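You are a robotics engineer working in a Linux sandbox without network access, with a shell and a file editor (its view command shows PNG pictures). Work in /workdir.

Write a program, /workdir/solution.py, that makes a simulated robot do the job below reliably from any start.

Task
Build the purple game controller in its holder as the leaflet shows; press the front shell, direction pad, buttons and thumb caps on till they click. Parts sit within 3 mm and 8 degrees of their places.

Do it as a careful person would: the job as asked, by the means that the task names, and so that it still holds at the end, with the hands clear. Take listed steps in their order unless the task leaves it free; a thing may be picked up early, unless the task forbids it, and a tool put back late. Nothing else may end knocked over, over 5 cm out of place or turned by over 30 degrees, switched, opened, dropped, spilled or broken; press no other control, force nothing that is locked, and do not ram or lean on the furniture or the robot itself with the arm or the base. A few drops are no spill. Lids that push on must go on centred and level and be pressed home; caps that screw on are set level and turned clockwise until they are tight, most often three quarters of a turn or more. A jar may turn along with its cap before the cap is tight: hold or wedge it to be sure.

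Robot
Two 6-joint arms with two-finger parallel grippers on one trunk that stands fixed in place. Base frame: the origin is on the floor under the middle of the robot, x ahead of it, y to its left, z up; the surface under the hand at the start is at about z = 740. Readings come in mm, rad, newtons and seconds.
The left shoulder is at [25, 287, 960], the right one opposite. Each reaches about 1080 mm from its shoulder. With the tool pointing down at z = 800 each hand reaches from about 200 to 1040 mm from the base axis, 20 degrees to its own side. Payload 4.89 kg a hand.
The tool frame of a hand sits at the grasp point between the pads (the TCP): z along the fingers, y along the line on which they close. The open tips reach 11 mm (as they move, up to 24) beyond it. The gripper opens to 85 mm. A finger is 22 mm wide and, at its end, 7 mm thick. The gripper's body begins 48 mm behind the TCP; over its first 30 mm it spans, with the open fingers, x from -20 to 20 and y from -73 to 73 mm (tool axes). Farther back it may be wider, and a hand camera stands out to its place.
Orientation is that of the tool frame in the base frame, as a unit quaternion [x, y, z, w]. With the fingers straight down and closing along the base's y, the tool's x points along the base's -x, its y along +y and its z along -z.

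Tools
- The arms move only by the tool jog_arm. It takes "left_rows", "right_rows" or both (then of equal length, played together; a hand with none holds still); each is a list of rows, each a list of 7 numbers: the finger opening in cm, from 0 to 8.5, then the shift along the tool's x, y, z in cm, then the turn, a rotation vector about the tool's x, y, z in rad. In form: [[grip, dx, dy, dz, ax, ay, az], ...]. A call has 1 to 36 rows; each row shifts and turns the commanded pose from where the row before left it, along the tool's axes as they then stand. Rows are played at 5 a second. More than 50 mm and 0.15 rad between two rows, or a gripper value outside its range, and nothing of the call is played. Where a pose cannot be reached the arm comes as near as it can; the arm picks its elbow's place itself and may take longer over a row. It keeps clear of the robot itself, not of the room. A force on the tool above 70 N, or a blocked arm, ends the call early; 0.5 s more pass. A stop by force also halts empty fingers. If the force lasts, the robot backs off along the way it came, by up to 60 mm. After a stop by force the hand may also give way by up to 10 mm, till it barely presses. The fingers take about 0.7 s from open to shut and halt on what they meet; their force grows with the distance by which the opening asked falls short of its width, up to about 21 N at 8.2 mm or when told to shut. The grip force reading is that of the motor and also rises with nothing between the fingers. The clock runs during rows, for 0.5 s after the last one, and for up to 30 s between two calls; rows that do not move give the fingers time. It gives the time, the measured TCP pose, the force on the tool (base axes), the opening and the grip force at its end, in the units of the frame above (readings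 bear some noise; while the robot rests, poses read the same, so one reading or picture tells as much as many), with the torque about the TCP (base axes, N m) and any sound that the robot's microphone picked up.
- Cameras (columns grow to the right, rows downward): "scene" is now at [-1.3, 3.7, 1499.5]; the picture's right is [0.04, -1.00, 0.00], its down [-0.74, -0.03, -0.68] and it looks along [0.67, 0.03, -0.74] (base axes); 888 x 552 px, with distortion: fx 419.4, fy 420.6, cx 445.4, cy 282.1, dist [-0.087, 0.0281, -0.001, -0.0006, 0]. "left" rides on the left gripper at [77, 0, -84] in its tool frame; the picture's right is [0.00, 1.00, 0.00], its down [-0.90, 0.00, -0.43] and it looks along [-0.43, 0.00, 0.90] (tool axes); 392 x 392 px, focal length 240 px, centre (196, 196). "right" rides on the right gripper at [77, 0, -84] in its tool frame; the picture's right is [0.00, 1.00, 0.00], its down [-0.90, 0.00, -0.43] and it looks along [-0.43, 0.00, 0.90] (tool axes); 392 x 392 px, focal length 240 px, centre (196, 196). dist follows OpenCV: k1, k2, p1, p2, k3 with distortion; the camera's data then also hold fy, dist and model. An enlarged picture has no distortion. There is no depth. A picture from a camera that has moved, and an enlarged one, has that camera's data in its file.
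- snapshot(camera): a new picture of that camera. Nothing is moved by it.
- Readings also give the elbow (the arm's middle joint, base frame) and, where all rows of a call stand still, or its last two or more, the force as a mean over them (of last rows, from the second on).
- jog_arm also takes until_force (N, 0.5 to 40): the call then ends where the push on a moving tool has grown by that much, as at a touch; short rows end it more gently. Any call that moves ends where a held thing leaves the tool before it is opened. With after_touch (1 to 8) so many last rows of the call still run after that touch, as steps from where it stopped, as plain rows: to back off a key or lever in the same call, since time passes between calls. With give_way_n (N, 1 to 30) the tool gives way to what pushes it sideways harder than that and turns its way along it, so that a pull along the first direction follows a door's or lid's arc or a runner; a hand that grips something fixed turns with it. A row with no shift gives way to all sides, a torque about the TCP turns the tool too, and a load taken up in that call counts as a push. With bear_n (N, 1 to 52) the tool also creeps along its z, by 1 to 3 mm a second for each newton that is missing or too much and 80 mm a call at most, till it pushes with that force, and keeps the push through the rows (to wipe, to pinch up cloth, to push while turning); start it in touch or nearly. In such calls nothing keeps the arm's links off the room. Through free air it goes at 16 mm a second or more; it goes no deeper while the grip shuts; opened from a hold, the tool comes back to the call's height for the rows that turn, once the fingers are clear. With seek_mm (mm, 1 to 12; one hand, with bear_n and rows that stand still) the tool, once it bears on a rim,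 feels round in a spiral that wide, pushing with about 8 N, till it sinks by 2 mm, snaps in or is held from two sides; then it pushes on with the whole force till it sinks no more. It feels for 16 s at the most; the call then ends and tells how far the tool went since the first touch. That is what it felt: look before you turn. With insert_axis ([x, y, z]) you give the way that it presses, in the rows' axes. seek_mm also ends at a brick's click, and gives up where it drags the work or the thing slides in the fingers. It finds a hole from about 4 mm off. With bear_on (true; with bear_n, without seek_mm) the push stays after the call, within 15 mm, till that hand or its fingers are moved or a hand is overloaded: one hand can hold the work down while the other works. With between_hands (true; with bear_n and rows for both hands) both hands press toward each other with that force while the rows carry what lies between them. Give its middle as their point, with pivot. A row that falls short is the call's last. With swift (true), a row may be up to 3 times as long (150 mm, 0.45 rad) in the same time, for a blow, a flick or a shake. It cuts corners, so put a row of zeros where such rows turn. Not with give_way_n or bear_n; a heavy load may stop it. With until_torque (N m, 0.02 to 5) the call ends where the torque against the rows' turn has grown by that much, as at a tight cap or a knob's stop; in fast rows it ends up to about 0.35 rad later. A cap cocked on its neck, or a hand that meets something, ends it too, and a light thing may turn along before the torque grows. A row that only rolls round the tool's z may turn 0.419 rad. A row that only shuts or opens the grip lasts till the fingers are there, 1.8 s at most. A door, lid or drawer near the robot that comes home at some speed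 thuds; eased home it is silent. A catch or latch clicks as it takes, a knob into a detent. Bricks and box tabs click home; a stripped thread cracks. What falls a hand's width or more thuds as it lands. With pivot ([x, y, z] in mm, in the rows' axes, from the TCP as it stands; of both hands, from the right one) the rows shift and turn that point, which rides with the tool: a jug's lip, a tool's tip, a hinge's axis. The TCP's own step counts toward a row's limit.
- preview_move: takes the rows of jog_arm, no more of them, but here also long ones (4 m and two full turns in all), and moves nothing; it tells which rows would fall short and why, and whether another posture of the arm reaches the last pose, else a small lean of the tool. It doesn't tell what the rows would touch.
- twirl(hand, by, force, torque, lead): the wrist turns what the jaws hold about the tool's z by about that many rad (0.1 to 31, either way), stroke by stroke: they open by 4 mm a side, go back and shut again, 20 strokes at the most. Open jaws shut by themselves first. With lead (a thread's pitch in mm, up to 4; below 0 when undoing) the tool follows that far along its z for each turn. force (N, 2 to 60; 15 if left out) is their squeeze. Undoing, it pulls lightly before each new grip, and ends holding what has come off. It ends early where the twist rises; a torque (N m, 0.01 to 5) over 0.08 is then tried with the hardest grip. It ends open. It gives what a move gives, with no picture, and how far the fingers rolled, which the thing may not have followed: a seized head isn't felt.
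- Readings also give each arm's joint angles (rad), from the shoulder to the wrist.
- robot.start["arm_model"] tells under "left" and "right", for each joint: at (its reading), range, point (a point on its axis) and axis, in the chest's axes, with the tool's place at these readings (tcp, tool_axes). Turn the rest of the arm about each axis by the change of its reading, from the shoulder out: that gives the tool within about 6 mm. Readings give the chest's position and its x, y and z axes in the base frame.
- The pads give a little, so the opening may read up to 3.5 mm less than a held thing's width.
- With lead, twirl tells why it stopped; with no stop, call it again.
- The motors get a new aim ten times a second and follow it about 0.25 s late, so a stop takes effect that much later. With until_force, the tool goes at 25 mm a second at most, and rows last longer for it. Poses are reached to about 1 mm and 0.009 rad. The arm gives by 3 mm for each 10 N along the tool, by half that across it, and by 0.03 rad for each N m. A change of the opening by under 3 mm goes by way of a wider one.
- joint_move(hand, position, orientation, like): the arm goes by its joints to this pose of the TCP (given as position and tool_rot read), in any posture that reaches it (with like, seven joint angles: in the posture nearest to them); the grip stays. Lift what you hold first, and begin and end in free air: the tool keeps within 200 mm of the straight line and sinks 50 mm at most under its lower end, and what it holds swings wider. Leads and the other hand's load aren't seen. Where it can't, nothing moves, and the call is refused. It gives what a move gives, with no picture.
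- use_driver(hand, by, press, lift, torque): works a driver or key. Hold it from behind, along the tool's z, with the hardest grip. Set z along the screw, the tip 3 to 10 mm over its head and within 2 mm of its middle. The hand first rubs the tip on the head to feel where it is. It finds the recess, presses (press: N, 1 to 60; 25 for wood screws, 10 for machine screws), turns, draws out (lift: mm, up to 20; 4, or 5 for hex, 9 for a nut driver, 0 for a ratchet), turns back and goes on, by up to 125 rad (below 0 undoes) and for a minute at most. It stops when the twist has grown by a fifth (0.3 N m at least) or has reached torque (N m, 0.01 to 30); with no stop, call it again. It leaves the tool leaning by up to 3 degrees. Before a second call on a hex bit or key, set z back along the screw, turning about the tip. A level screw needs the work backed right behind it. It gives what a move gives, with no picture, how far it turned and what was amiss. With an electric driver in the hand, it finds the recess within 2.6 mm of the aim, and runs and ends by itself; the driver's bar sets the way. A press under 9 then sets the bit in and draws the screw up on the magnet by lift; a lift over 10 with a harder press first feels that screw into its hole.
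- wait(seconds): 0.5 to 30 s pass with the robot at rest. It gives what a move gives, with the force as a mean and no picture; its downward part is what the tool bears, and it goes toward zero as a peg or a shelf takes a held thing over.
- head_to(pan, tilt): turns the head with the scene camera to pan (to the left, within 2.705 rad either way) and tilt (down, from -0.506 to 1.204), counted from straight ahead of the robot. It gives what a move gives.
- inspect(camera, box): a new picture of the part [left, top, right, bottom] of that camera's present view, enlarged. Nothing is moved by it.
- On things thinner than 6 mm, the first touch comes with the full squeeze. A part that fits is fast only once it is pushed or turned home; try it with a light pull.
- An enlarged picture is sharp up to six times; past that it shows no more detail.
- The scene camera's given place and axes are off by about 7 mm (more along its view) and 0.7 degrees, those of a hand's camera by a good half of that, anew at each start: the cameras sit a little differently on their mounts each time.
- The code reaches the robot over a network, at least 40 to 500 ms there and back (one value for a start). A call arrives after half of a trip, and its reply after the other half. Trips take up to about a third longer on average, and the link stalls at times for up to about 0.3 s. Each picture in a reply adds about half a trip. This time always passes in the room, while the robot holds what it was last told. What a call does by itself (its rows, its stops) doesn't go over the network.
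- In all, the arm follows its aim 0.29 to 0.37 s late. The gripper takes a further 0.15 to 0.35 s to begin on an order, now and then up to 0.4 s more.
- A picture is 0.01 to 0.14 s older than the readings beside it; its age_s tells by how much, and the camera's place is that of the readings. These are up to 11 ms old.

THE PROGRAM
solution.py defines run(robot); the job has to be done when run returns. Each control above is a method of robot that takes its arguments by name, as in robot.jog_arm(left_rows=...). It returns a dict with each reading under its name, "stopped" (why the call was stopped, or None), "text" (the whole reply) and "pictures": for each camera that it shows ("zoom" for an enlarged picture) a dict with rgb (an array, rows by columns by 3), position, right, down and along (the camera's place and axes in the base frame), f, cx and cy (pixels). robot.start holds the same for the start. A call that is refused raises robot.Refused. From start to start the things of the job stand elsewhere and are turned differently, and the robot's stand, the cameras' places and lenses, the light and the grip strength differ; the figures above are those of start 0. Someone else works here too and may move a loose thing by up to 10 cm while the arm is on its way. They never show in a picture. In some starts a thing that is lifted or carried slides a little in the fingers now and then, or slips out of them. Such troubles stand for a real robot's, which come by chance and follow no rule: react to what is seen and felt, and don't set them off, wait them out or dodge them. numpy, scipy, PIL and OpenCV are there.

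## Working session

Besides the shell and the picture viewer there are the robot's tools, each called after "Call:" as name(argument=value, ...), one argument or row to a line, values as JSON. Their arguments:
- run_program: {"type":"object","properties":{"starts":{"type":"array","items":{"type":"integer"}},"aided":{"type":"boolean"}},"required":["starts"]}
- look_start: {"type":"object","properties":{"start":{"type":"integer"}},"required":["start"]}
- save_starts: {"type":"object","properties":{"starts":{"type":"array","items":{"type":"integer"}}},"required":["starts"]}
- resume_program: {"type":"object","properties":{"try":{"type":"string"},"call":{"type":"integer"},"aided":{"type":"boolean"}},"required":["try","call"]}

Start 0 reads:
clock: 0.0
left_position: [538.9, 154.2, 1078.5]
left_tool_rot: [0.0, 1.0, 0.0, 0.0]
left_force: [-0.3, 0.1, 0.1]
left_torque: [-0.03, -0.02, 0.01]
left_width: 85.7
left_grasp_force: 0.2
left_joint angles: [0.26, 0.103, 0.0, 1.627, 1.731, 1.571, 0.26]
left_elbow: [101.0, 400.5, 1382.6]
right_position: [531.1, -278.4, 1075.3]
right_tool_rot: [0.0, 1.0, 0.0, 0.0]
right_force: [0.1, -0.8, -0.9]
right_torque: [0.0, -0.01, -0.01]
right_width: 85.2
right_grasp_force: 0.0
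right_joint angles: [0.016, -0.03, 0.0, 1.775, 1.744, 1.571, 0.016]
right_elbow: [46.7, -414.5, 1382.3]
chest position: [-0.1, 0.1, 960.1]
chest axes: [[1.0, 0.0, 0.0], [0.0, 1.0, 0.0], [0.0, 0.0, 1.0]]
head pan, tilt: [0.044, 0.829]
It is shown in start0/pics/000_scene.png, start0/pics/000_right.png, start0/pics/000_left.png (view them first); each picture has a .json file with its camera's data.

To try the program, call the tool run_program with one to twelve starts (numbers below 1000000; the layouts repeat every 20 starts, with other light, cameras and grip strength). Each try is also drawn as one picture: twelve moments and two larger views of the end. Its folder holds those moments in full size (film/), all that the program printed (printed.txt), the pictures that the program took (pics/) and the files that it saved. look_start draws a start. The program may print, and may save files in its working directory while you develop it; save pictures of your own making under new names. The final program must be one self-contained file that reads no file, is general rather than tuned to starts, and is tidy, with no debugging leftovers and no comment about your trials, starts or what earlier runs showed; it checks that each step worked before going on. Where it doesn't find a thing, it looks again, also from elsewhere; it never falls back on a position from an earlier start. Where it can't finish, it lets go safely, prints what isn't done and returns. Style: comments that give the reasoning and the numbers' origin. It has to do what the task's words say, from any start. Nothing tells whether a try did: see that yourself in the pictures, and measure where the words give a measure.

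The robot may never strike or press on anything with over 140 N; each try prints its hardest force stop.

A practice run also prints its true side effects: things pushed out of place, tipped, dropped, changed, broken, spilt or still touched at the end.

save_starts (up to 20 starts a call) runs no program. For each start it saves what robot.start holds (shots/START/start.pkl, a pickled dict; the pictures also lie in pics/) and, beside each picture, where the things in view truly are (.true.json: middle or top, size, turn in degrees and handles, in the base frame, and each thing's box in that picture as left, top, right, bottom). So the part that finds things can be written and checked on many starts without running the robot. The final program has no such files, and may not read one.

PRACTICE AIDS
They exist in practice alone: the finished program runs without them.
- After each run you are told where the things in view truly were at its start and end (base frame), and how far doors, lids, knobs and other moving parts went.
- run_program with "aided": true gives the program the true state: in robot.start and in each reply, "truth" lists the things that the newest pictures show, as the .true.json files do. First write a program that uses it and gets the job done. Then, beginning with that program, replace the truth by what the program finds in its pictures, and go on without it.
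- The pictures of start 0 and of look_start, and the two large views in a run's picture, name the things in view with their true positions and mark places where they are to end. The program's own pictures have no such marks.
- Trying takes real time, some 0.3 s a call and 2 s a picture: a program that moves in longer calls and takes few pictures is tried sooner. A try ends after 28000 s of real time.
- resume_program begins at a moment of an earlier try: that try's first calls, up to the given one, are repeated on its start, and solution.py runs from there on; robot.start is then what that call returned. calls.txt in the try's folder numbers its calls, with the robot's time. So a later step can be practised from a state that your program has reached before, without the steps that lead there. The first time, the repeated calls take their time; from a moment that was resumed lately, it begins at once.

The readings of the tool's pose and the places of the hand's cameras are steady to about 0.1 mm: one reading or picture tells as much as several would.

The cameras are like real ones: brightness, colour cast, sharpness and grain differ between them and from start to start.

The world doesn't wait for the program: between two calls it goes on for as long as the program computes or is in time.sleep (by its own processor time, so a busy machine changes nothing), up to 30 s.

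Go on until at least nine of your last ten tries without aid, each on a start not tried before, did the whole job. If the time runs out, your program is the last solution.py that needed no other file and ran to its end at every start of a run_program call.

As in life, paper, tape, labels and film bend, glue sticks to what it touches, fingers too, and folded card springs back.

```bash
cd /workdir; ls -laR . | head -50; cat start0/pics/*.json; nproc; free -g
```

```text
.:
total 16
drwxr-xr-x  4 agent agent 4096 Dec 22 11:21 .
drwxr-xr-x 22 root  root  4096 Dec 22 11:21 ..
drwxr-xr-x  2 agent agent 4096 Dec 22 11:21 pics
drwxr-xr-x  3 agent agent 4096 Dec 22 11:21 start0

./pics:
total 8
drwxr-xr-x 2 agent agent 4096 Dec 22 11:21 .
drwxr-xr-x 4 agent agent 4096 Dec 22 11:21 ..

./start0:
total 12
drwxr-xr-x 3 agent agent 4096 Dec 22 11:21 .
drwxr-xr-x 4 agent agent 4096 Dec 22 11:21 ..
drwxr-xr-x 2 agent agent 4096 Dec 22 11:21 pics

./start0/pics:
total 964
drwxr-xr-x 2 agent agent   4096 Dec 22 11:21 .
drwxr-xr-x 3 agent agent   4096 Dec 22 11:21 ..
-rw-r--r-- 1 agent agent    189 Jan  1  1970 000_left.json
-rw-r--r-- 1 agent agent 196273 Jan  1  1970 000_left.png
-rw-r--r-- 1 agent agent    194 Jan  1  1970 000_right.json
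-rw-r--r-- 1 agent agent 180618 Jan  1  1970 000_right.png
-rw-r--r-- 1 agent agent    269 Jan  1  1970 000_scene.json
-rw-r--r-- 1 agent agent 584506 Jan  1  1970 000_scene.png
{"position": [462.1, 152.6, 1163.1], "right": [0.001, 1.0, 0.0005], "down": [0.9025, -0.0012, 0.4307], "along": [0.4307, 0.0, -0.9025], "f": 240.0, "cx": 196.0, "cy": 196.0, "age_s": 0.076}{"position": [453.6, -278.4, 1159.5], "right": [0.0011, 1.0, 0.0012], "down": [0.9026, -0.0015, 0.4306], "along": [0.4306, 0.0006, -0.9026], "f": 240.0, "cx": 196.0, "cy": 196.0, "age_s": 0.093}{"position": [-1.3, 3.7, 1499.5], "right": [0.0443, -0.999, 0.0], "down": [-0.737, -0.0327, -0.6751], "along": [0.6744, 0.0299, -0.7377], "f": 419.4, "cx": 445.4, "cy": 282.1, "fy": 420.6, "dist": [-0.087, 0.0281, -0.001, -0.0006, 0], "model": "radial", "age_s": 0.066}2
               total        used        free      shared  buff/cache   available
Mem:               3           0           3           0           0           3
Swap:              0           0           0
```

View /workdir/start0/pics/000_scene.png

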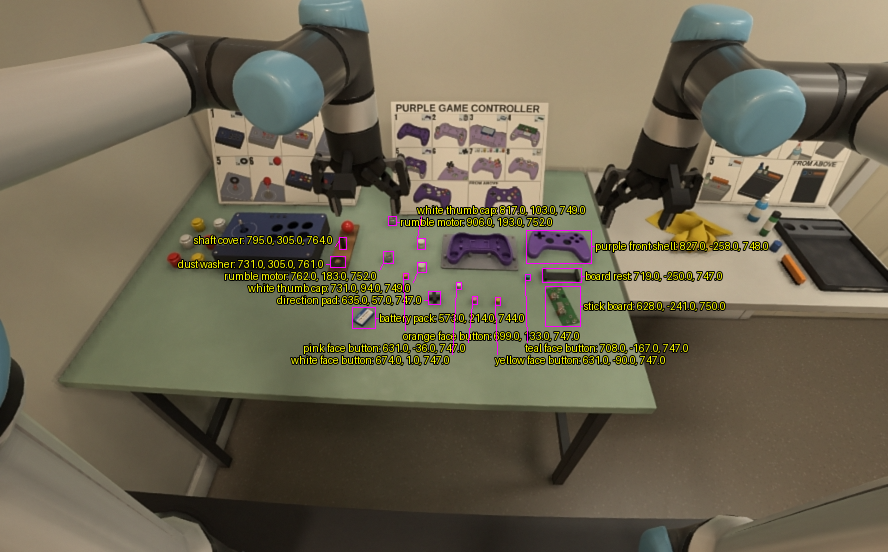

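View /workdir/start0/pics/000_right.png

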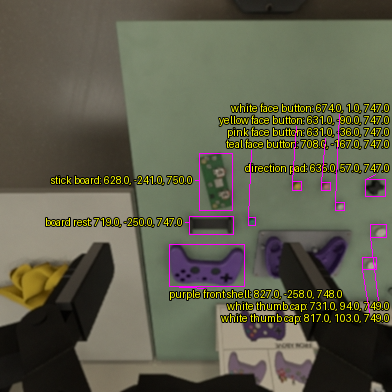

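View /workdir/start0/pics/000_left.png

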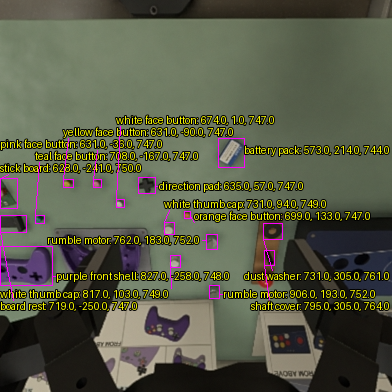

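Call:
save_starts(
  starts=[0,1,2,3,4,5,6,7,8,9,10,11,12,13,14,15,16,17,18,19],
)

```text
shots/0: start.pkl, pics/000_scene.true.json, pics/000_right.true.json, pics/000_left.true.json
shots/1: start.pkl, pics/000_scene.true.json, pics/000_right.true.json, pics/000_left.true.json
shots/2: start.pkl, pics/000_scene.true.json, pics/000_right.true.json, pics/000_left.true.json
shots/3: start.pkl, pics/000_scene.true.json, pics/000_right.true.json, pics/000_left.true.json
shots/4: start.pkl, pics/000_scene.true.json, pics/000_right.true.json, pics/000_left.true.json
shots/5: start.pkl, pics/000_scene.true.json, pics/000_right.true.json, pics/000_left.true.json
shots/6: start.pkl, pics/000_scene.true.json, pics/000_right.true.json, pics/000_left.true.json
shots/7: start.pkl, pics/000_scene.true.json, pics/000_right.true.json, pics/000_left.true.json
shots/8: start.pkl, pics/000_scene.true.json, pics/000_right.true.json, pics/000_left.true.json
shots/9: start.pkl, pics/000_scene.true.json, pics/000_right.true.json, pics/000_left.true.json
shots/10: start.pkl, pics/000_scene.true.json, pics/000_right.true.json, pics/000_left.true.json
shots/11: start.pkl, pics/000_scene.true.json, pics/000_right.true.json, pics/000_left.true.json
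shots/12: start.pkl, pics/000_scene.true.json, pics/000_right.true.json, pics/000_left.true.json
shots/13: start.pkl, pics/000_scene.true.json, pics/000_right.true.json, pics/000_left.true.json
shots/14: start.pkl, pics/000_scene.true.json, pics/000_right.true.json, pics/000_left.true.json
shots/15: start.pkl, pics/000_scene.true.json, pics/000_right.true.json, pics/000_left.true.json
shots/16: start.pkl, pics/000_scene.true.json, pics/000_right.true.json, pics/000_left.true.json
shots/17: start.pkl, pics/000_scene.true.json, pics/000_right.true.json, pics/000_left.true.json
shots/18: start.pkl, pics/000_scene.true.json, pics/000_right.true.json, pics/000_left.true.json
shots/19: start.pkl, pics/000_scene.true.json, pics/000_right.true.json, pics/000_left.true.json
```

```bash
cd /workdir; ls -R shots/0; cat shots/0/pics/000_scene.true.json; echo; python3 -c "
import pickle
d=pickle.load(open('shots/0/start.pkl','rb'))
for k,v in d.items():
    if k!='pictures': print(k,v)
for k,v in d['pictures'].items(): print(k,{a:(b if a!='rgb' else b.shape) for a,b in v.items()})
"; python3 -V; pip list 2>/dev/null
```

```text
shots/0:
pics
start.pkl

shots/0/pics:
000_left.json
000_left.png
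000_left.true.json
000_right.json
000_right.png
000_right.true.json
000_scene.json
000_scene.png
000_scene.true.json
{"time_s": 0.0, "things": [{"name": "rumble motor", "centre": [762.0, 183.0, 752.0], "size": [22.0, 21.0, 25.0], "yaw": 173.0, "tilt": 0, "foot_top_z": [740.0, 765.0], "box": [383, 251, 393, 263]}, {"name": "rumble motor", "centre": [906.0, 193.0, 752.0], "size": [22.0, 21.0, 25.0], "yaw": 151.0, "tilt": 0, "foot_top_z": [740.0, 765.0], "box": [388, 216, 396, 225]}, {"name": "battery pack", "centre": [573.0, 214.0, 744.0], "size": [44.0, 28.0, 9.0], "yaw": -30.0, "tilt": 0, "foot_top_z": [740.0, 749.0], "box": [352, 307, 375, 328]}, {"name": "stick board", "centre": [628.0, -241.0, 750.0], "size": [112.0, 42.0, 20.0], "yaw": -166.0, "tilt": 0, "foot_top_z": [740.0, 760.0], "box": [545, 286, 580, 326]}, {"name": "purple front shell", "centre": [827.0, -258.0, 748.0], "size": [165.0, 103.0, 16.0], "yaw": -94.0, "tilt": 0, "foot_top_z": [740.0, 756.0], "box": [526, 230, 591, 263]}, {"name": "white thumb cap", "centre": [731.0, 94.0, 749.0], "size": [20.0, 20.0, 19.0], "yaw": -82.0, "tilt": 0, "foot_top_z": [740.0, 759.0], "box": [417, 262, 426, 272]}, {"name": "white thumb cap", "centre": [817.0, 103.0, 749.0], "size": [20.0, 20.0, 19.0], "yaw": -64.0, "tilt": 0, "foot_top_z": [740.0, 759.0], "box": [417, 238, 425, 249]}, {"name": "direction pad", "centre": [635.0, 57.0, 747.0], "size": [28.0, 28.0, 14.0], "yaw": 98.0, "tilt": 0, "foot_top_z": [740.0, 754.0], "box": [428, 291, 440, 304]}, {"name": "orange face button", "centre": [699.0, 133.0, 747.0], "size": [12.0, 12.0, 14.0], "yaw": -79.0, "tilt": 0, "foot_top_z": [740.0, 754.0], "box": [403, 273, 408, 279]}, {"name": "teal face button", "centre": [708.0, -167.0, 747.0], "size": [12.0, 12.0, 14.0], "yaw":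 -102.0, "tilt": 0, "foot_top_z": [740.0, 754.0], "box": [525, 274, 530, 280]}, {"name": "pink face button", "centre": [631.0, -36.0, 747.0], "size": [12.0, 12.0, 14.0], "yaw": -49.0, "tilt": 0, "foot_top_z": [740.0, 754.0], "box": [472, 296, 477, 304]}, {"name": "yellow face button", "centre": [631.0, -90.0, 747.0], "size": [12.0, 12.0, 14.0], "yaw": -89.0, "tilt": 0, "foot_top_z": [740.0, 754.0], "box": [495, 297, 500, 305]}, {"name": "white face button", "centre": [674.0, 1.0, 747.0], "size": [12.0, 12.0, 14.0], "yaw": 160.0, "tilt": 0, "foot_top_z": [740.0, 754.0], "box": [456, 282, 461, 289]}, {"name": "board rest", "centre": [719.0, -250.0, 747.0], "size": [88.0, 34.0, 14.0], "yaw": -90.0, "tilt": 0, "foot_top_z": [740.0, 754.0], "box": [542, 268, 581, 282]}, {"name": "dust washer", "centre": [731.0, 305.0, 761.0], "size": [38.0, 36.0, 2.0], "yaw": -90.0, "tilt": 0, "foot_top_z": [760.0, 762.0], "box": [330, 256, 345, 267]}, {"name": "shaft cover", "centre": [795.0, 305.0, 764.0], "size": [13.0, 13.0, 33.0], "yaw": -90.0, "tilt": 0, "foot_top_z": [748.0, 781.0], "box": [339, 237, 346, 249]}]}
stopped None
text clock: 0.0
left_position: [538.9, 154.2, 1078.5]
left_tool_rot: [0.0, 1.0, 0.0, 0.0]
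left_force: [-0.3, 0.1, 0.1]
left_torque: [-0.03, -0.02, 0.01]
left_width: 85.7
left_grasp_force: 0.2
left_joint angles: [0.26, 0.103, 0.0, 1.627, 1.731, 1.571, 0.26]
left_elbow: [101.0, 400.5, 1382.6]
right_position: [531.1, -278.4, 1075.3]
right_tool_rot: [0.0, 1.0, 0.0, 0.0]
right_force: [0.1, -0.8, -0.9]
right_torque: [0.0, -0.01, -0.01]
right_width: 85.2
right_grasp_force: 0.0
right_joint angles: [0.016, -0.03, 0.0, 1.775, 1.744, 1.571, 0.016]
right_elbow: [46.7, -414.5, 1382.3]
chest position: [-0.1, 0.1, 960.1]
chest axes: [[1.0, 0.0, 0.0], [0.0, 1.0, 0.0], [0.0, 0.0, 1.0]]
head pan, tilt: [0.044, 0.829]
clock 0.0
left_position [538.9, 154.2, 1078.5]
left_tool_rot [0.0, 1.0, 0.0, 0.0]
left_force [-0.3, 0.1, 0.1]
left_torque [-0.03, -0.02, 0.01]
left_width 85.7
left_grasp_force 0.2
left_joint angles [0.26, 0.103, 0.0, 1.627, 1.731, 1.571, 0.26]
left_elbow [101.0, 400.5, 1382.6]
right_position [531.1, -278.4, 1075.3]
right_tool_rot [0.0, 1.0, 0.0, 0.0]
right_force [0.1, -0.8, -0.9]
right_torque [0.0, -0.01, -0.01]
right_width 85.2
right_grasp_force 0.0
right_joint angles [0.016, -0.03, 0.0, 1.775, 1.744, 1.571, 0.016]
right_elbow [46.7, -414.5, 1382.3]
chest position [-0.1, 0.1, 960.1]
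chest axes [[1.0, 0.0, 0.0], [0.0, 1.0, 0.0], [0.0, 0.0, 1.0]]
head pan, tilt [0.044, 0.829]
arm_model {'left': {'at': [0.25953, 0.10367, 0.0, 1.62665, 1.73049, 1.57062, 0.2597], 'range': [[-2.96706, 2.96706], [-1.65806, 1.95477], [0.0, 0.0], [0.03491, 2.86234], [-1.15192, 4.76475], [-2.96706, 2.96706], [-3.05433, 3.05433]], 'point': [[60.0, 420.0, 0.0], [24.6, 286.6, 0.0], [24.6, 286.6, 0.0], [100.7, 401.9, 422.7], [474.8, 302.7, 360.5], [442.2, 179.9, 360.5], [538.9, 154.2, 260.5]], 'axis': [[0.0, 0.0, -1.0], [0.2566, 0.9665, 0.0], [0.0, 0.0, 0.0], [0.2566, 0.9665, 0.0], [-0.2566, -0.9665, 0.0], [0.9665, -0.2566, 0.0002], [-0.0002, 0.0003, 1.0]], 'slides': [False, False, False, False, False, False, False], 'tcp': [538.9, 154.2, 118.4], 'tool_axes': [[-1.0, -0.0002, -0.0002], [-0.0002, 1.0, -0.0003], [0.0002, -0.0003, -1.0]]}, 'right': {'at': [0.01623, -0.03019, 0.0, 1.77413, 1.74393, 1.5708, 0.01623], 'range': [[-2.96706, 2.96706], [-1.65806, 1.95477], [0.0, 0.0], [0.03491, 2.86234], [-1.15192, 4.76475], [-2.96706, 2.96706], [-3.05433, 3.05433]], 'point': [[60.0, -420.0, 0.0], [57.8, -282.0, 0.0], [57.8, -282.0, 0.0], [47.0, -413.2, 424.8], [433.1, -406.9, 357.3], [431.1, -279.9, 357.3], [531.0, -278.3, 257.3]], 'axis': [[0.0, 0.0, 1.0], [-0.0163, 0.9999, 0.0], [0.0, 0.0, 0.0], [-0.0163, 0.9999, 0.0], [0.0163, -0.9999, 0.0], [-0.9999, -0.0163, 0.0], [0.0, 0.0, -1.0]], 'slides': [False, False, False, False, False, False, False], 'tcp': [531.0, -278.3, 115.2], 'tool_axes': [[-1.0, 0.0, 0.0], [0.0, 1.0, 0.0], [0.0, 0.0, -1.0]]}}
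scene {'position': array([-1.3000e+00,  3.7000e+00,  1.4995e+03]), 'right': array([ 0.0443, -0.999 ,  0.    ]), 'down': array([-0.737 , -0.0327, -0.6751]), 'along': array([ 0.6744,  0.0299, -0.7377]), 'f': 419.4, 'cx': 445.4, 'cy': 282.1, 'fy': 420.6, 'dist': array([-0.087 ,  0.0281, -0.001 , -0.0006,  0.    ]), 'model': 'radial', 'age_s': 0.066, 'rgb': (552, 888, 3)}
right {'position': array([ 453.6, -278.4, 1159.5]), 'right': array([0.0011, 1.    , 0.0012]), 'down': array([ 0.9026, -0.0015,  0.4306]), 'along': array([ 4.306e-01,  6.000e-04, -9.026e-01]), 'f': 240.0, 'cx': 196.0, 'cy': 196.0, 'age_s': 0.093, 'rgb': (392, 392, 3)}
left {'position': array([ 462.1,  152.6, 1163.1]), 'right': array([1.e-03, 1.e+00, 5.e-04]), 'down': array([ 0.9025, -0.0012,  0.4307]), 'along': array([ 0.4307,  0.    , -0.9025]), 'f': 240.0, 'cx': 196.0, 'cy': 196.0, 'age_s': 0.076, 'rgb': (392, 392, 3)}
Python 3.13.15
```

```bash
cd /workdir; mkdir -p tmp; python3 -c "
import pickle,numpy as np,cv2
print(cv2.__version__, np.__version__)
import scipy; print(scipy.__version__)
for g in range(5):
    ims=[]
    for s in range(4*g,4*g+4):
        d=pickle.load(open(f'shots/{s}/start.pkl','rb'))
        im=d['pictures']['scene']['rgb'][:,:,::-1].copy()
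        cv2.putText(im,str(s),(10,30),0,1,(0,0,255),2)
        ims.append(im)
        print(s,d['left_position'],d['right_position'],d['head pan, tilt'],d['chest position'],d['pictures']['scene']['position'],d['pictures']['scene']['f'],d['pictures']['left']['f'])
    cv2.imwrite(f'tmp/m{g}.png',np.vstack([np.hstack(ims[:2]),np.hstack(ims[2:])]))
"
python3 -c "
import json
for s in range(20):
    print('---',s)
    seen={}
    for c in ['scene','left','right']:
        for t in json.load(open(f'/workdir/shots/{s}/pics/000_{c}.true.json'))['things']:
            seen[(t['name'],tuple(t['centre']))]=t
    print('; '.join(f\"{t['name']} {[int(x) for x in t['centre']]} y{int(t['yaw'])}\"+(f\" tilt{t['tilt']}\" if t['tilt'] else '') for t in seen.values()))
"
```

```text
4.12.0 2.3.5
1.16.1
0 [538.9, 154.2, 1078.5] [531.1, -278.4, 1075.3] [0.044, 0.829] [-0.1, 0.1, 960.1] [-1.3000e+00  3.7000e+00  1.4995e+03] 419.4 240.0
1 [601.8, 441.7, 1054.7] [656.7, -156.0, 1027.1] [0.087, 0.911] [0.1, -0.1, 959.9] [  -6.4    7.  1492.7] 399.6 240.0
2 [494.4, 264.3, 1076.8] [549.0, -113.2, 1005.0] [-0.03, 0.864] [-0.0, -0.0, 960.0] [  -3.3   -2.4 1496.6] 370.6 240.0
3 [650.6, 392.5, 1031.2] [633.1, -237.7, 1083.8] [0.051, 0.913] [0.1, -0.2, 960.0] [  -6.4    4.  1492.5] 487.2 240.0
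4 [625.5, 309.7, 1080.5] [500.1, -253.2, 1068.2] [-0.058, 0.869] [-0.1, 0.1, 959.9] [  -3.7   -4.8 1496.1] 495.5 240.0
5 [712.2, 357.9, 1030.6] [541.5, -144.8, 1040.6] [0.119, 0.855] [0.0, 0.0, 960.1] [  -3.4    9.9 1497.2] 490.3 240.0
6 [598.5, 298.6, 982.4] [560.5, -237.2, 1061.5] [-0.026, 0.89] [0.1, -0.2, 960.0] [  -4.8   -2.1 1494.5] 443.6 240.0
7 [648.0, 284.1, 1091.4] [530.2, -307.9, 1018.9] [-0.141, 0.894] [-0.1, 0.1, 959.9] [  -5.7  -11.4 1494.2] 483.9 240.0
8 [643.3, 174.2, 997.4] [652.3, -388.0, 1012.6] [-0.173, 0.838] [-0.0, 0.0, 960.1] [  -3.   -14.5 1498.8] 451.2 240.0
9 [568.6, 294.2, 1016.1] [530.8, -180.6, 1053.7] [0.019, 0.883] [-0.0, 0.2, 960.0] [  -4.4    1.6 1495. ] 454.7 240.0
10 [659.8, 268.6, 1079.2] [505.4, -242.3, 1089.4] [-0.119, 0.885] [0.0, 0.1, 960.0] [  -5.    -9.7 1495. ] 491.3 240.0
11 [526.8, 373.6, 1083.3] [551.8, -99.0, 1019.6] [0.01, 0.929] [0.1, 0.1, 960.0] [-7.3000e+00  8.0000e-01  1.4913e+03] 369.5 240.0
12 [650.0, 241.9, 983.4] [612.5, -243.6, 1078.0] [-0.096, 0.915] [-0.0, -0.0, 959.9] [  -6.    -7.8 1491.4] 472.1 240.0
13 [519.9, 313.0, 1046.5] [547.4, -120.8, 1003.8] [0.017, 0.862] [-0.0, -0.1, 960.0] [  -3.1    1.5 1496.8] 447.9 240.0
14 [607.0, 153.4, 1046.9] [591.3, -422.4, 1085.4] [-0.178, 0.918] [-0.0, 0.1, 960.1] [  -7.8  -14.1 1492.2] 391.8 240.0
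15 [537.6, 158.8, 1066.0] [685.6, -410.5, 1062.3] [-0.232, 0.869] [-0.0, -0.1, 959.9] [  -5.8  -18.9 1496.1] 496.4 240.0
16 [601.5, 319.3, 1041.1] [532.2, -176.2, 1031.8] [-0.112, 0.819] [0.2, -0.2, 960.1] [-1.2000e+00 -9.5000e+00  1.5004e+03] 416.0 240.0
17 [619.3, 310.8, 1082.2] [675.9, -367.4, 991.3] [-0.105, 0.815] [0.0, -0.0, 959.9] [-1.0000e+00 -9.0000e+00  1.5007e+03] 369.5 240.0
18 [660.5, 436.2, 1078.3] [660.4, -174.1, 1038.9] [0.068, 0.803] [-0.0, -0.1, 960.0] [  -0.     5.8 1501.8] 441.7 240.0
19 [507.3, 371.8, 1019.4] [681.2, -222.3, 1024.0] [0.117, 0.848] [0.1, 0.1, 960.0] [  -2.9    9.8 1497.9] 471.7 240.0
--- 0
rumble motor [762, 183, 752] y173; rumble motor [906, 193, 752] y151; battery pack [573, 214, 744] y-30; stick board [628, -241, 750] y-166; purple front shell [827, -258, 748] y-94; white thumb cap [731, 94, 749] y-82; white thumb cap [817, 103, 749] y-64; direction pad [635, 57, 747] y98; orange face button [699, 133, 747] y-79; teal face button [708, -167, 747] y-102; pink face button [631, -36, 747] y-49; yellow face button [631, -90, 747] y-89; white face button [674, 1, 747] y160; board rest [719, -250, 747] y-90; dust washer [731, 305, 761] y-90; shaft cover [795, 305, 764] y-90
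--- 1
rumble motor [784, 183, 752] y102; rumble motor [498, 208, 752] y-131; battery pack [481, 315, 744] y-171; stick board [447, 76, 750] y-150; purple front shell [728, -127, 748] y-66; white thumb cap [724, 256, 749] y-95; white thumb cap [501, 265, 749] y-54; direction pad [570, 235, 747] y118; orange face button [455, 172, 747] y-62; teal face button [512, -1, 747] y-14; pink face button [515, 149, 747] y-110; yellow face button [555, 54, 747] y-87; white face button [556, 147, 747] y-72; shaft cover [645, 455, 764] y-90; dust washer [581, 455, 761] y-90; board rest [569, -100, 747] y-90
--- 2
rumble motor [808, 54, 752] y-105; rumble motor [818, 122, 752] y60; battery pack [564, 322, 744] y76; stick board [508, 145, 750] y-110; purple front shell [750, -175, 748] y107; white thumb cap [762, 181, 749] y-85; white thumb cap [732, 221, 749] y-90; direction pad [588, 168, 747] y-98; orange face button [576, 248, 747] y-29; teal face button [593, -68, 747] y-56; pink face button [637, 176, 747] y-82; yellow face button [574, -33, 747] y-173; white face button [557, 41, 747] y-76; board rest [619, -150, 747] y-90; purple back shell [698, 50, 755] y-90; dust washer [631, 405, 761] y-90
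--- 3
rumble motor [468, 101, 752] y130; rumble motor [396, 201, 752] y81; battery pack [775, 3, 744] y-67; stick board [553, -132, 758] y15 tilt8; purple front shell [746, -188, 748] y-86; white thumb cap [721, 186, 749] y-67; white thumb cap [674, 205, 749] y-68; direction pad [548, 184, 747] y-97; orange face button [531, 264, 747] y-57; teal face button [499, 52, 747] y-68; pink face button [599, 188, 747] y-66; yellow face button [488, 3, 747] y63; white face button [638, 185, 747] y-62; shaft cover [645, 405, 764] y-90; ball top [709, 405, 764] y-90; dust washer [581, 405, 761] y-90
--- 4
rumble motor [495, 162, 752] y35; rumble motor [738, 108, 752] y129; battery pack [813, 149, 744] y31; stick board [762, -77, 750] y114; purple front shell [716, -258, 748] y12; white thumb cap [686, 81, 749] y-75; white thumb cap [635, 139, 749] y-55; direction pad [509, 90, 747] y-54; orange face button [556, 197, 747] y-54; teal face button [571, -179, 747] y-70; pink face button [600, 85, 747] y179; yellow face button [524, -103, 747] y-56; white face button [524, -69, 747] y-128; shaft cover [645, 305, 764] y-90; dust washer [581, 305, 761] y-90; ball top [709, 305, 764] y-90
--- 5
rumble motor [696, 320, 752] y116; rumble motor [833, -27, 752] y66; battery pack [818, 121, 744] y-134; stick board [551, -138, 750] y-98; purple front shell [768, -137, 748] y-12; white thumb cap [700, 196, 749] y-71; white thumb cap [728, 256, 749] y-84; direction pad [634, 184, 747] y-95; orange face button [560, 175, 747] y-126; teal face button [554, 31, 747] y-101; pink face button [561, 114, 747] y-71; yellow face button [624, -64, 747] y-106; white face button [602, 5, 747] y-82; shaft cover [695, 405, 764] y-90; ball top [759, 405, 764] y-90; dust washer [631, 405, 761] y-90
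--- 6
rumble motor [694, -102, 752] y150; rumble motor [677, 319, 752] y-89; battery pack [484, 196, 744] y-166; stick board [511, -63, 750] y-45; purple front shell [748, -189, 748] y-2; white thumb cap [818, 170, 749] y-10; white thumb cap [751, 226, 749] y12; direction pad [505, 53, 747] y-103; orange face button [549, 205, 747] y-20; teal face button [624, -75, 747] y-74; pink face button [711, 188, 747] y-121; yellow face button [592, -53, 747] y-82; white face button [596, 52, 747] y-118; dust washer [631, 405, 761] y-90; shaft cover [695, 405, 764] y-90; peg stand [695, 405, 751] y-90
--- 7
rumble motor [519, 38, 752] y97; rumble motor [808, -56, 752] y18; battery pack [793, 45, 744] y129; stick board [474, -127, 759] y128 tilt9; purple front shell [738, -321, 748] y-68; white thumb cap [726, 81, 749] y-88; white thumb cap [657, 33, 749] y-107; direction pad [600, 49, 747] y-85; orange face button [686, 107, 747] y-102; teal face button [578, -74, 747] y175; pink face button [584, -134, 747] y-94; yellow face button [500, -80, 747] y114; white face button [621, -9, 747] y98; board rest [535, -185, 747] y-76; shaft cover [695, 255, 764] y-90; dust washer [631, 255, 761] y-90
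--- 8
rumble motor [821, 75, 752] y-21; rumble motor [536, -129, 752] y-30; battery pack [826, -196, 744] y24; stick board [539, -232, 758] y66 tilt8; purple front shell [766, -337, 748] y82; white thumb cap [799, -30, 749] y-57; white thumb cap [681, 61, 749] y-53; direction pad [604, 34, 747] y-51; orange face button [692, 106, 747] y-125; teal face button [642, -221, 747] y-99; pink face button [566, -14, 747] y-108; white face button [720, 43, 747] y-62; dust washer [631, 255, 761] y-90; shaft cover [695, 255, 764] y-90; peg stand [695, 255, 751] y-90; ball top [759, 255, 764] y-90
--- 9
rumble motor [756, 182, 752] y-117; rumble motor [422, 173, 752] y74; battery pack [817, 264, 744] y-130; stick board [485, -273, 750] y32; purple front shell [730, -171, 748] y-109; white thumb cap [688, 199, 749] y-97; white thumb cap [671, 262, 749] y-75; direction pad [532, 141, 747] y-95; orange face button [567, 262, 747] y-100; teal face button [511, 42, 747] y59; pink face button [512, 84, 747] y-87; yellow face button [501, -40, 747] y-64; white face button [546, 47, 747] y-85; dust washer [581, 405, 761] y-90; shaft cover [645, 405, 764] y-90; peg stand [645, 405, 751] y-90
--- 10
rumble motor [481, 148, 752] y-98; rumble motor [624, 194, 752] y74; battery pack [433, -105, 744] y-61; stick board [533, -327, 750] y-5; purple front shell [711, -245, 748] y131; white thumb cap [508, -18, 749] y-99; white thumb cap [686, 164, 749] y-73; direction pad [500, 52, 747] y-55; orange face button [551, 129, 747] y-58; teal face button [555, -87, 747] y-93; pink face button [545, 77, 747] y-114; yellow face button [530, -167, 747] y-117; white face button [602, 81, 747] y-58; shaft cover [645, 305, 764] y-90; ball top [709, 305, 764] y-90; dust washer [581, 305, 761] y-90
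--- 11
rumble motor [394, 180, 752] y-133; rumble motor [735, 199, 752] y124; battery pack [438, 37, 744] y27; stick board [523, 46, 758] y121 tilt9; purple front shell [689, -215, 748] y75; white thumb cap [723, 145, 749] y-71; white thumb cap [662, 247, 749] y65; direction pad [536, 146, 747] y-102; orange face button [539, 209, 747] y39; teal face button [524, -39, 747] y-85; pink face button [652, 161, 747] y-102; yellow face button [548, -116, 747] y-86; board rest [569, -200, 747] y-90; purple back shell [648, 0, 755] y-90; dust washer [581, 355, 761] y-90; shaft cover [645, 355, 764] y-90
--- 12
rumble motor [769, -95, 752] y-119; rumble motor [486, 143, 752] y-135; battery pack [770, 90, 744] y-169; stick board [448, -75, 750] y-17; purple front shell [690, -206, 748] y177; white thumb cap [625, 154, 749] y-80; white thumb cap [707, 137, 749] y114; direction pad [546, 119, 747] y-107; orange face button [439, 147, 747] y136; teal face button [497, -4, 747] y-107; pink face button [538, -31, 747] y176; yellow face button [538, -134, 747] y-97; white face button [552, 6, 747] y-88; shaft cover [645, 355, 764] y-90; ball top [709, 355, 764] y-90; dust washer [581, 355, 761] y-90
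--- 13
rumble motor [605, 301, 752] y1; rumble motor [521, 106, 752] y131; battery pack [528, -33, 744] y124; stick board [525, -34, 759] y180; purple front shell [745, -124, 748] y-170; white thumb cap [693, 188, 749] y-111; white thumb cap [746, 276, 749] y-62; direction pad [581, 197, 747] y107; orange face button [528, 236, 747] y-108; teal face button [554, 61, 747] y14; pink face button [654, 172, 747] y123; yellow face button [632, -80, 747] y-85; white face button [587, 74, 747] y-65; board rest [619, -150, 747] y-90; dust washer [631, 405, 761] y-90; purple back shell [698, 50, 755] y-90
--- 14
rumble motor [598, -198, 752] y-112; rumble motor [554, 227, 752] y85; battery pack [838, 175, 744] y-22; stick board [413, -212, 759] y-11 tilt18; purple front shell [682, -290, 748] y-88; white thumb cap [756, -32, 749] y-86; white thumb cap [699, 84, 749] y-98; direction pad [482, -3, 747] y116; orange face button [689, 190, 747] y-45; teal face button [543, -103, 747] y-62; pink face button [578, 87, 747] y-69; yellow face button [532, -186, 747] y-86; white face button [540, -49, 747] y-93; shaft cover [645, 305, 764] y-90; dust washer [581, 305, 761] y-90; ball top [709, 305, 764] y-90
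--- 15
rumble motor [714, 135, 752] y142; rumble motor [744, -2, 752] y-113; battery pack [483, -152, 744] y-180; stick board [622, -381, 750] y96; purple front shell [737, -299, 748] y-92; white thumb cap [594, 33, 749] y-70; white thumb cap [552, 43, 749] y-137; direction pad [480, -41, 747] y-63; orange face button [652, 97, 747] y-124; teal face button [652, -278, 747] y67; pink face button [539, -6, 747] y-104; yellow face button [501, -238, 747] y-62; white face button [536, -122, 747] y-28; dust washer [581, 255, 761] y-90; shaft cover [645, 255, 764] y-90; peg stand [645, 255, 751] y-90
--- 16
rumble motor [881, 246, 752] y54; rumble motor [602, 191, 752] y85; battery pack [533, -68, 744] y67; stick board [571, 77, 750] y-77; purple front shell [810, -220, 748] y155; white thumb cap [656, 138, 749] y-64; white thumb cap [708, 197, 749] y-149; direction pad [768, 137, 747] y-104; orange face button [750, 225, 747] y-80; teal face button [621, -45, 747] y-66; pink face button [605, 96, 747] y-66; yellow face button [630, -85, 747] y-86; white face button [656, 41, 747] y175; dust washer [681, 355, 761] y-90; shaft cover [745, 355, 764] y-90; board rest [669, -200, 747] y-90
--- 17
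rumble motor [824, 134, 752] y-26; rumble motor [559, 70, 752] y68; battery pack [905, 93, 744] y164; stick board [639, -214, 750] y129; purple front shell [877, -198, 748] y-90; white thumb cap [782, 137, 749] y-81; white thumb cap [865, 180, 749] y-67; direction pad [692, 132, 747] y-95; orange face button [630, 80, 747] y-99; teal face button [703, -28, 747] y114; pink face button [706, 61, 747] y-67; yellow face button [628, -17, 747] y-112; white face button [683, -68, 747] y-22; board rest [719, -200, 747] y-90; dust washer [731, 355, 761] y-90; shaft cover [795, 355, 764] y-90
--- 18
rumble motor [892, 210, 752] y6; rumble motor [869, 330, 752] y156; battery pack [875, 36, 744] y4; stick board [682, -136, 764] y-44; purple front shell [847, -114, 748] y-93; white thumb cap [818, 245, 749] y-80; white thumb cap [705, 278, 749] y-61; direction pad [583, 120, 747] y-123; orange face button [547, 187, 747] y-88; teal face button [681, -31, 747] y-91; pink face button [655, 163, 747] y-109; yellow face button [605, 61, 747] y-120; white face button [657, 199, 747] y-116; board rest [663, -101, 747] y-60; dust washer [681, 455, 761] y-90; shaft cover [745, 455, 764] y-90
--- 19
rumble motor [636, -20, 752] y-115; rumble motor [729, 340, 752] y-12; battery pack [556, 349, 744] y-87; stick board [523, 68, 750] y84; purple front shell [739, -146, 748] y112; white thumb cap [769, 269, 749] y-93; white thumb cap [807, 227, 749] y-59; direction pad [534, 214, 747] y-98; orange face button [612, 293, 747] y-97; teal face button [589, 35, 747] y-117; pink face button [711, 228, 747] y116; yellow face button [559, -35, 747] y150; white face button [562, 171, 747] y-109; dust washer [631, 455, 761] y-90; board rest [619, -100, 747] y-90; shaft cover [695, 455, 764] y-90
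```

View /workdir/tmp/m0.png

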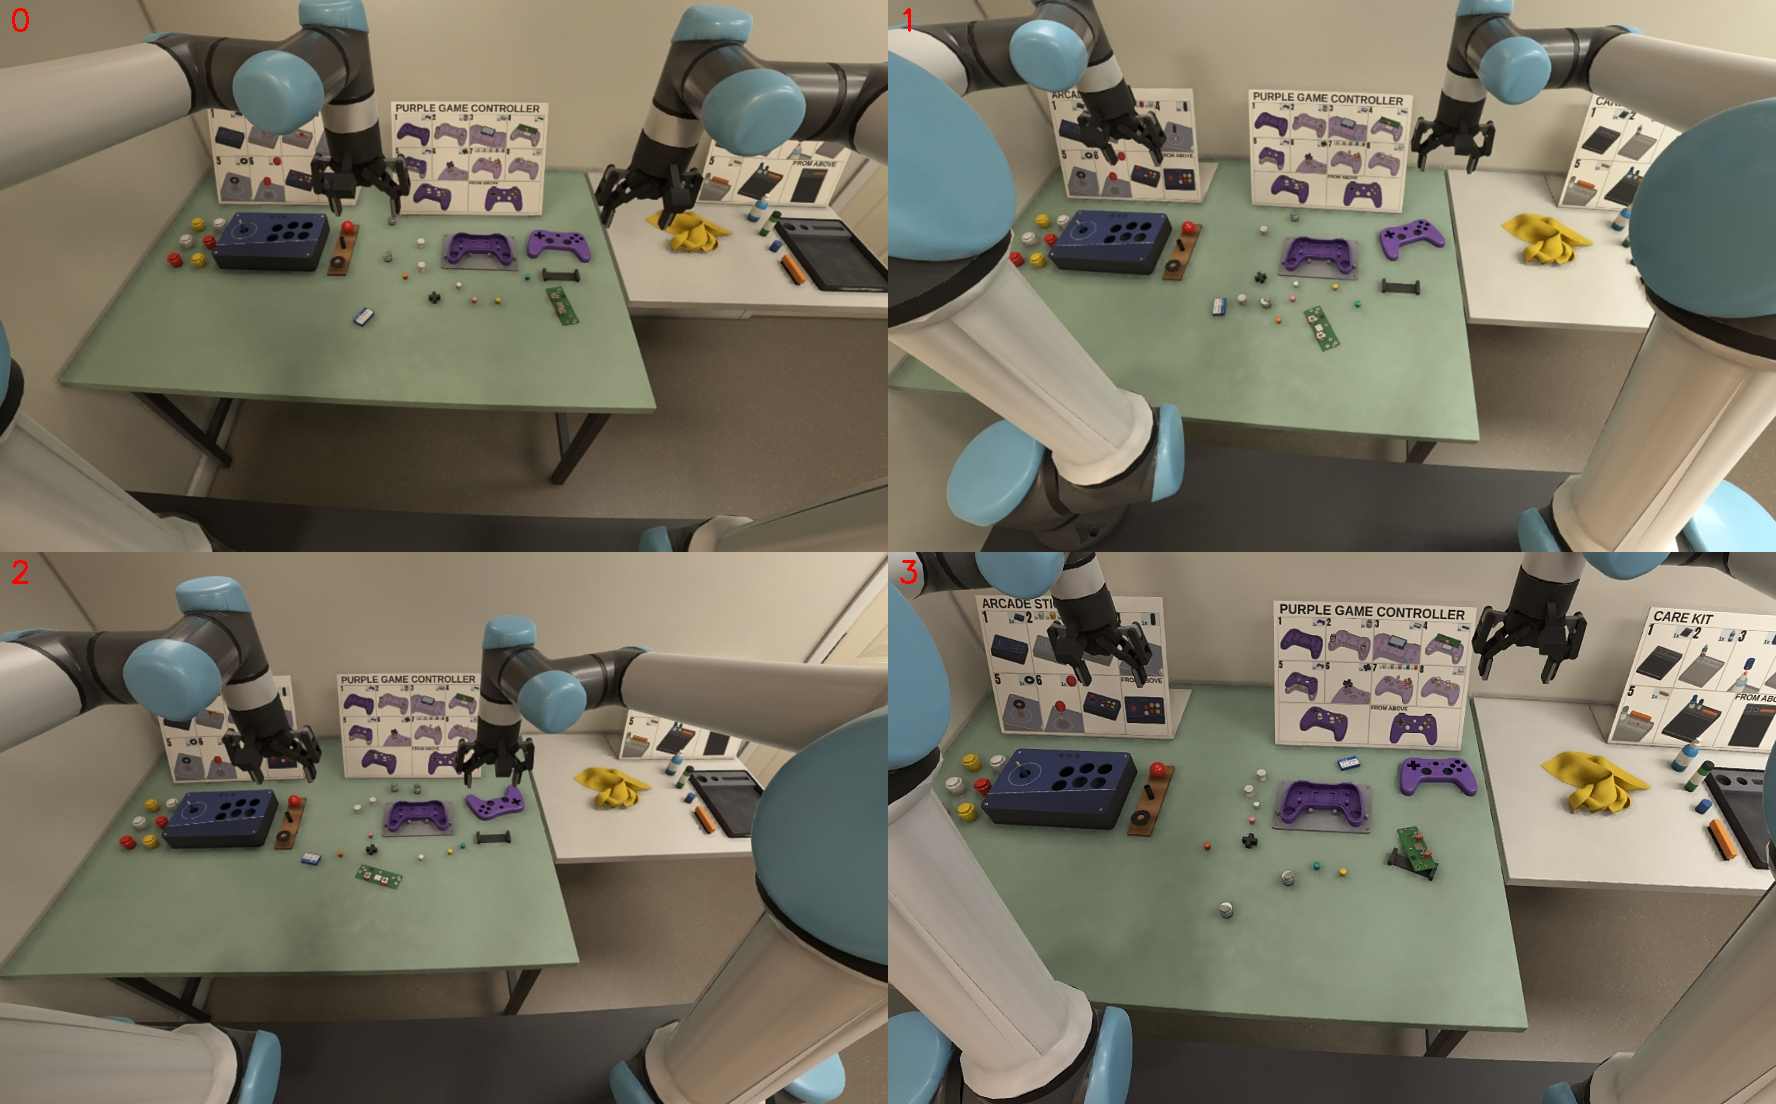

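```bash
cd /workdir; cat > tmp/ortho.py <<'E'
import pickle,numpy as np,cv2,json
def proj(c,P):
    d=P-c['position']; z=d@c['along']; x=d@c['right']/z; y=d@c['down']/z
    if 'dist' in c:
        k1,k2,p1,p2,k3=c['dist']; r=x*x+y*y; s=1+k1*r+k2*r*r+k3*r**3
        x,y=x*s+2*p1*x*y+p2*(r+2*x*x), y*s+p1*(r+2*y*y)+2*p2*x*y
    return c['f']*x+c['cx'], c.get('fy',c['f'])*y+c['cy']
ims=[]
for s in range(20):
    d=pickle.load(open(f'shots/{s}/start.pkl','rb'))
    c=d['pictures']['scene']
    T=json.load(open(f'/workdir/shots/{s}/pics/000_scene.true.json'))['things']
    w=[t for t in T if t['name']=='dust washer'][0]['centre']
    hx,hy=w[0]+67,w[1]-355
    X,Y=np.meshgrid(np.arange(hx+260,hx-320,-1.5),np.arange(hy+400,hy-400,-1.5),indexing='ij')
    u,v=proj(c,np.stack([X,Y,X*0+748],-1))
    im=cv2.remap(c['rgb'][:,:,::-1],u.astype('f'),v.astype('f'),cv2.INTER_CUBIC)
    cv2.putText(im,f'{s} {hx} {hy}',(10,30),0,.7,(0,0,255),2)
    ims.append(im)
cv2.imwrite('tmp/o0.png',np.vstack([np.hstack(ims[i:i+3]) for i in (2,5,8)]))
cv2.imwrite('tmp/o1.png',np.vstack([np.hstack(ims[i:i+3]) for i in (11,14,17)]))
E
python3 tmp/ortho.py
```

```text
(no output)
```

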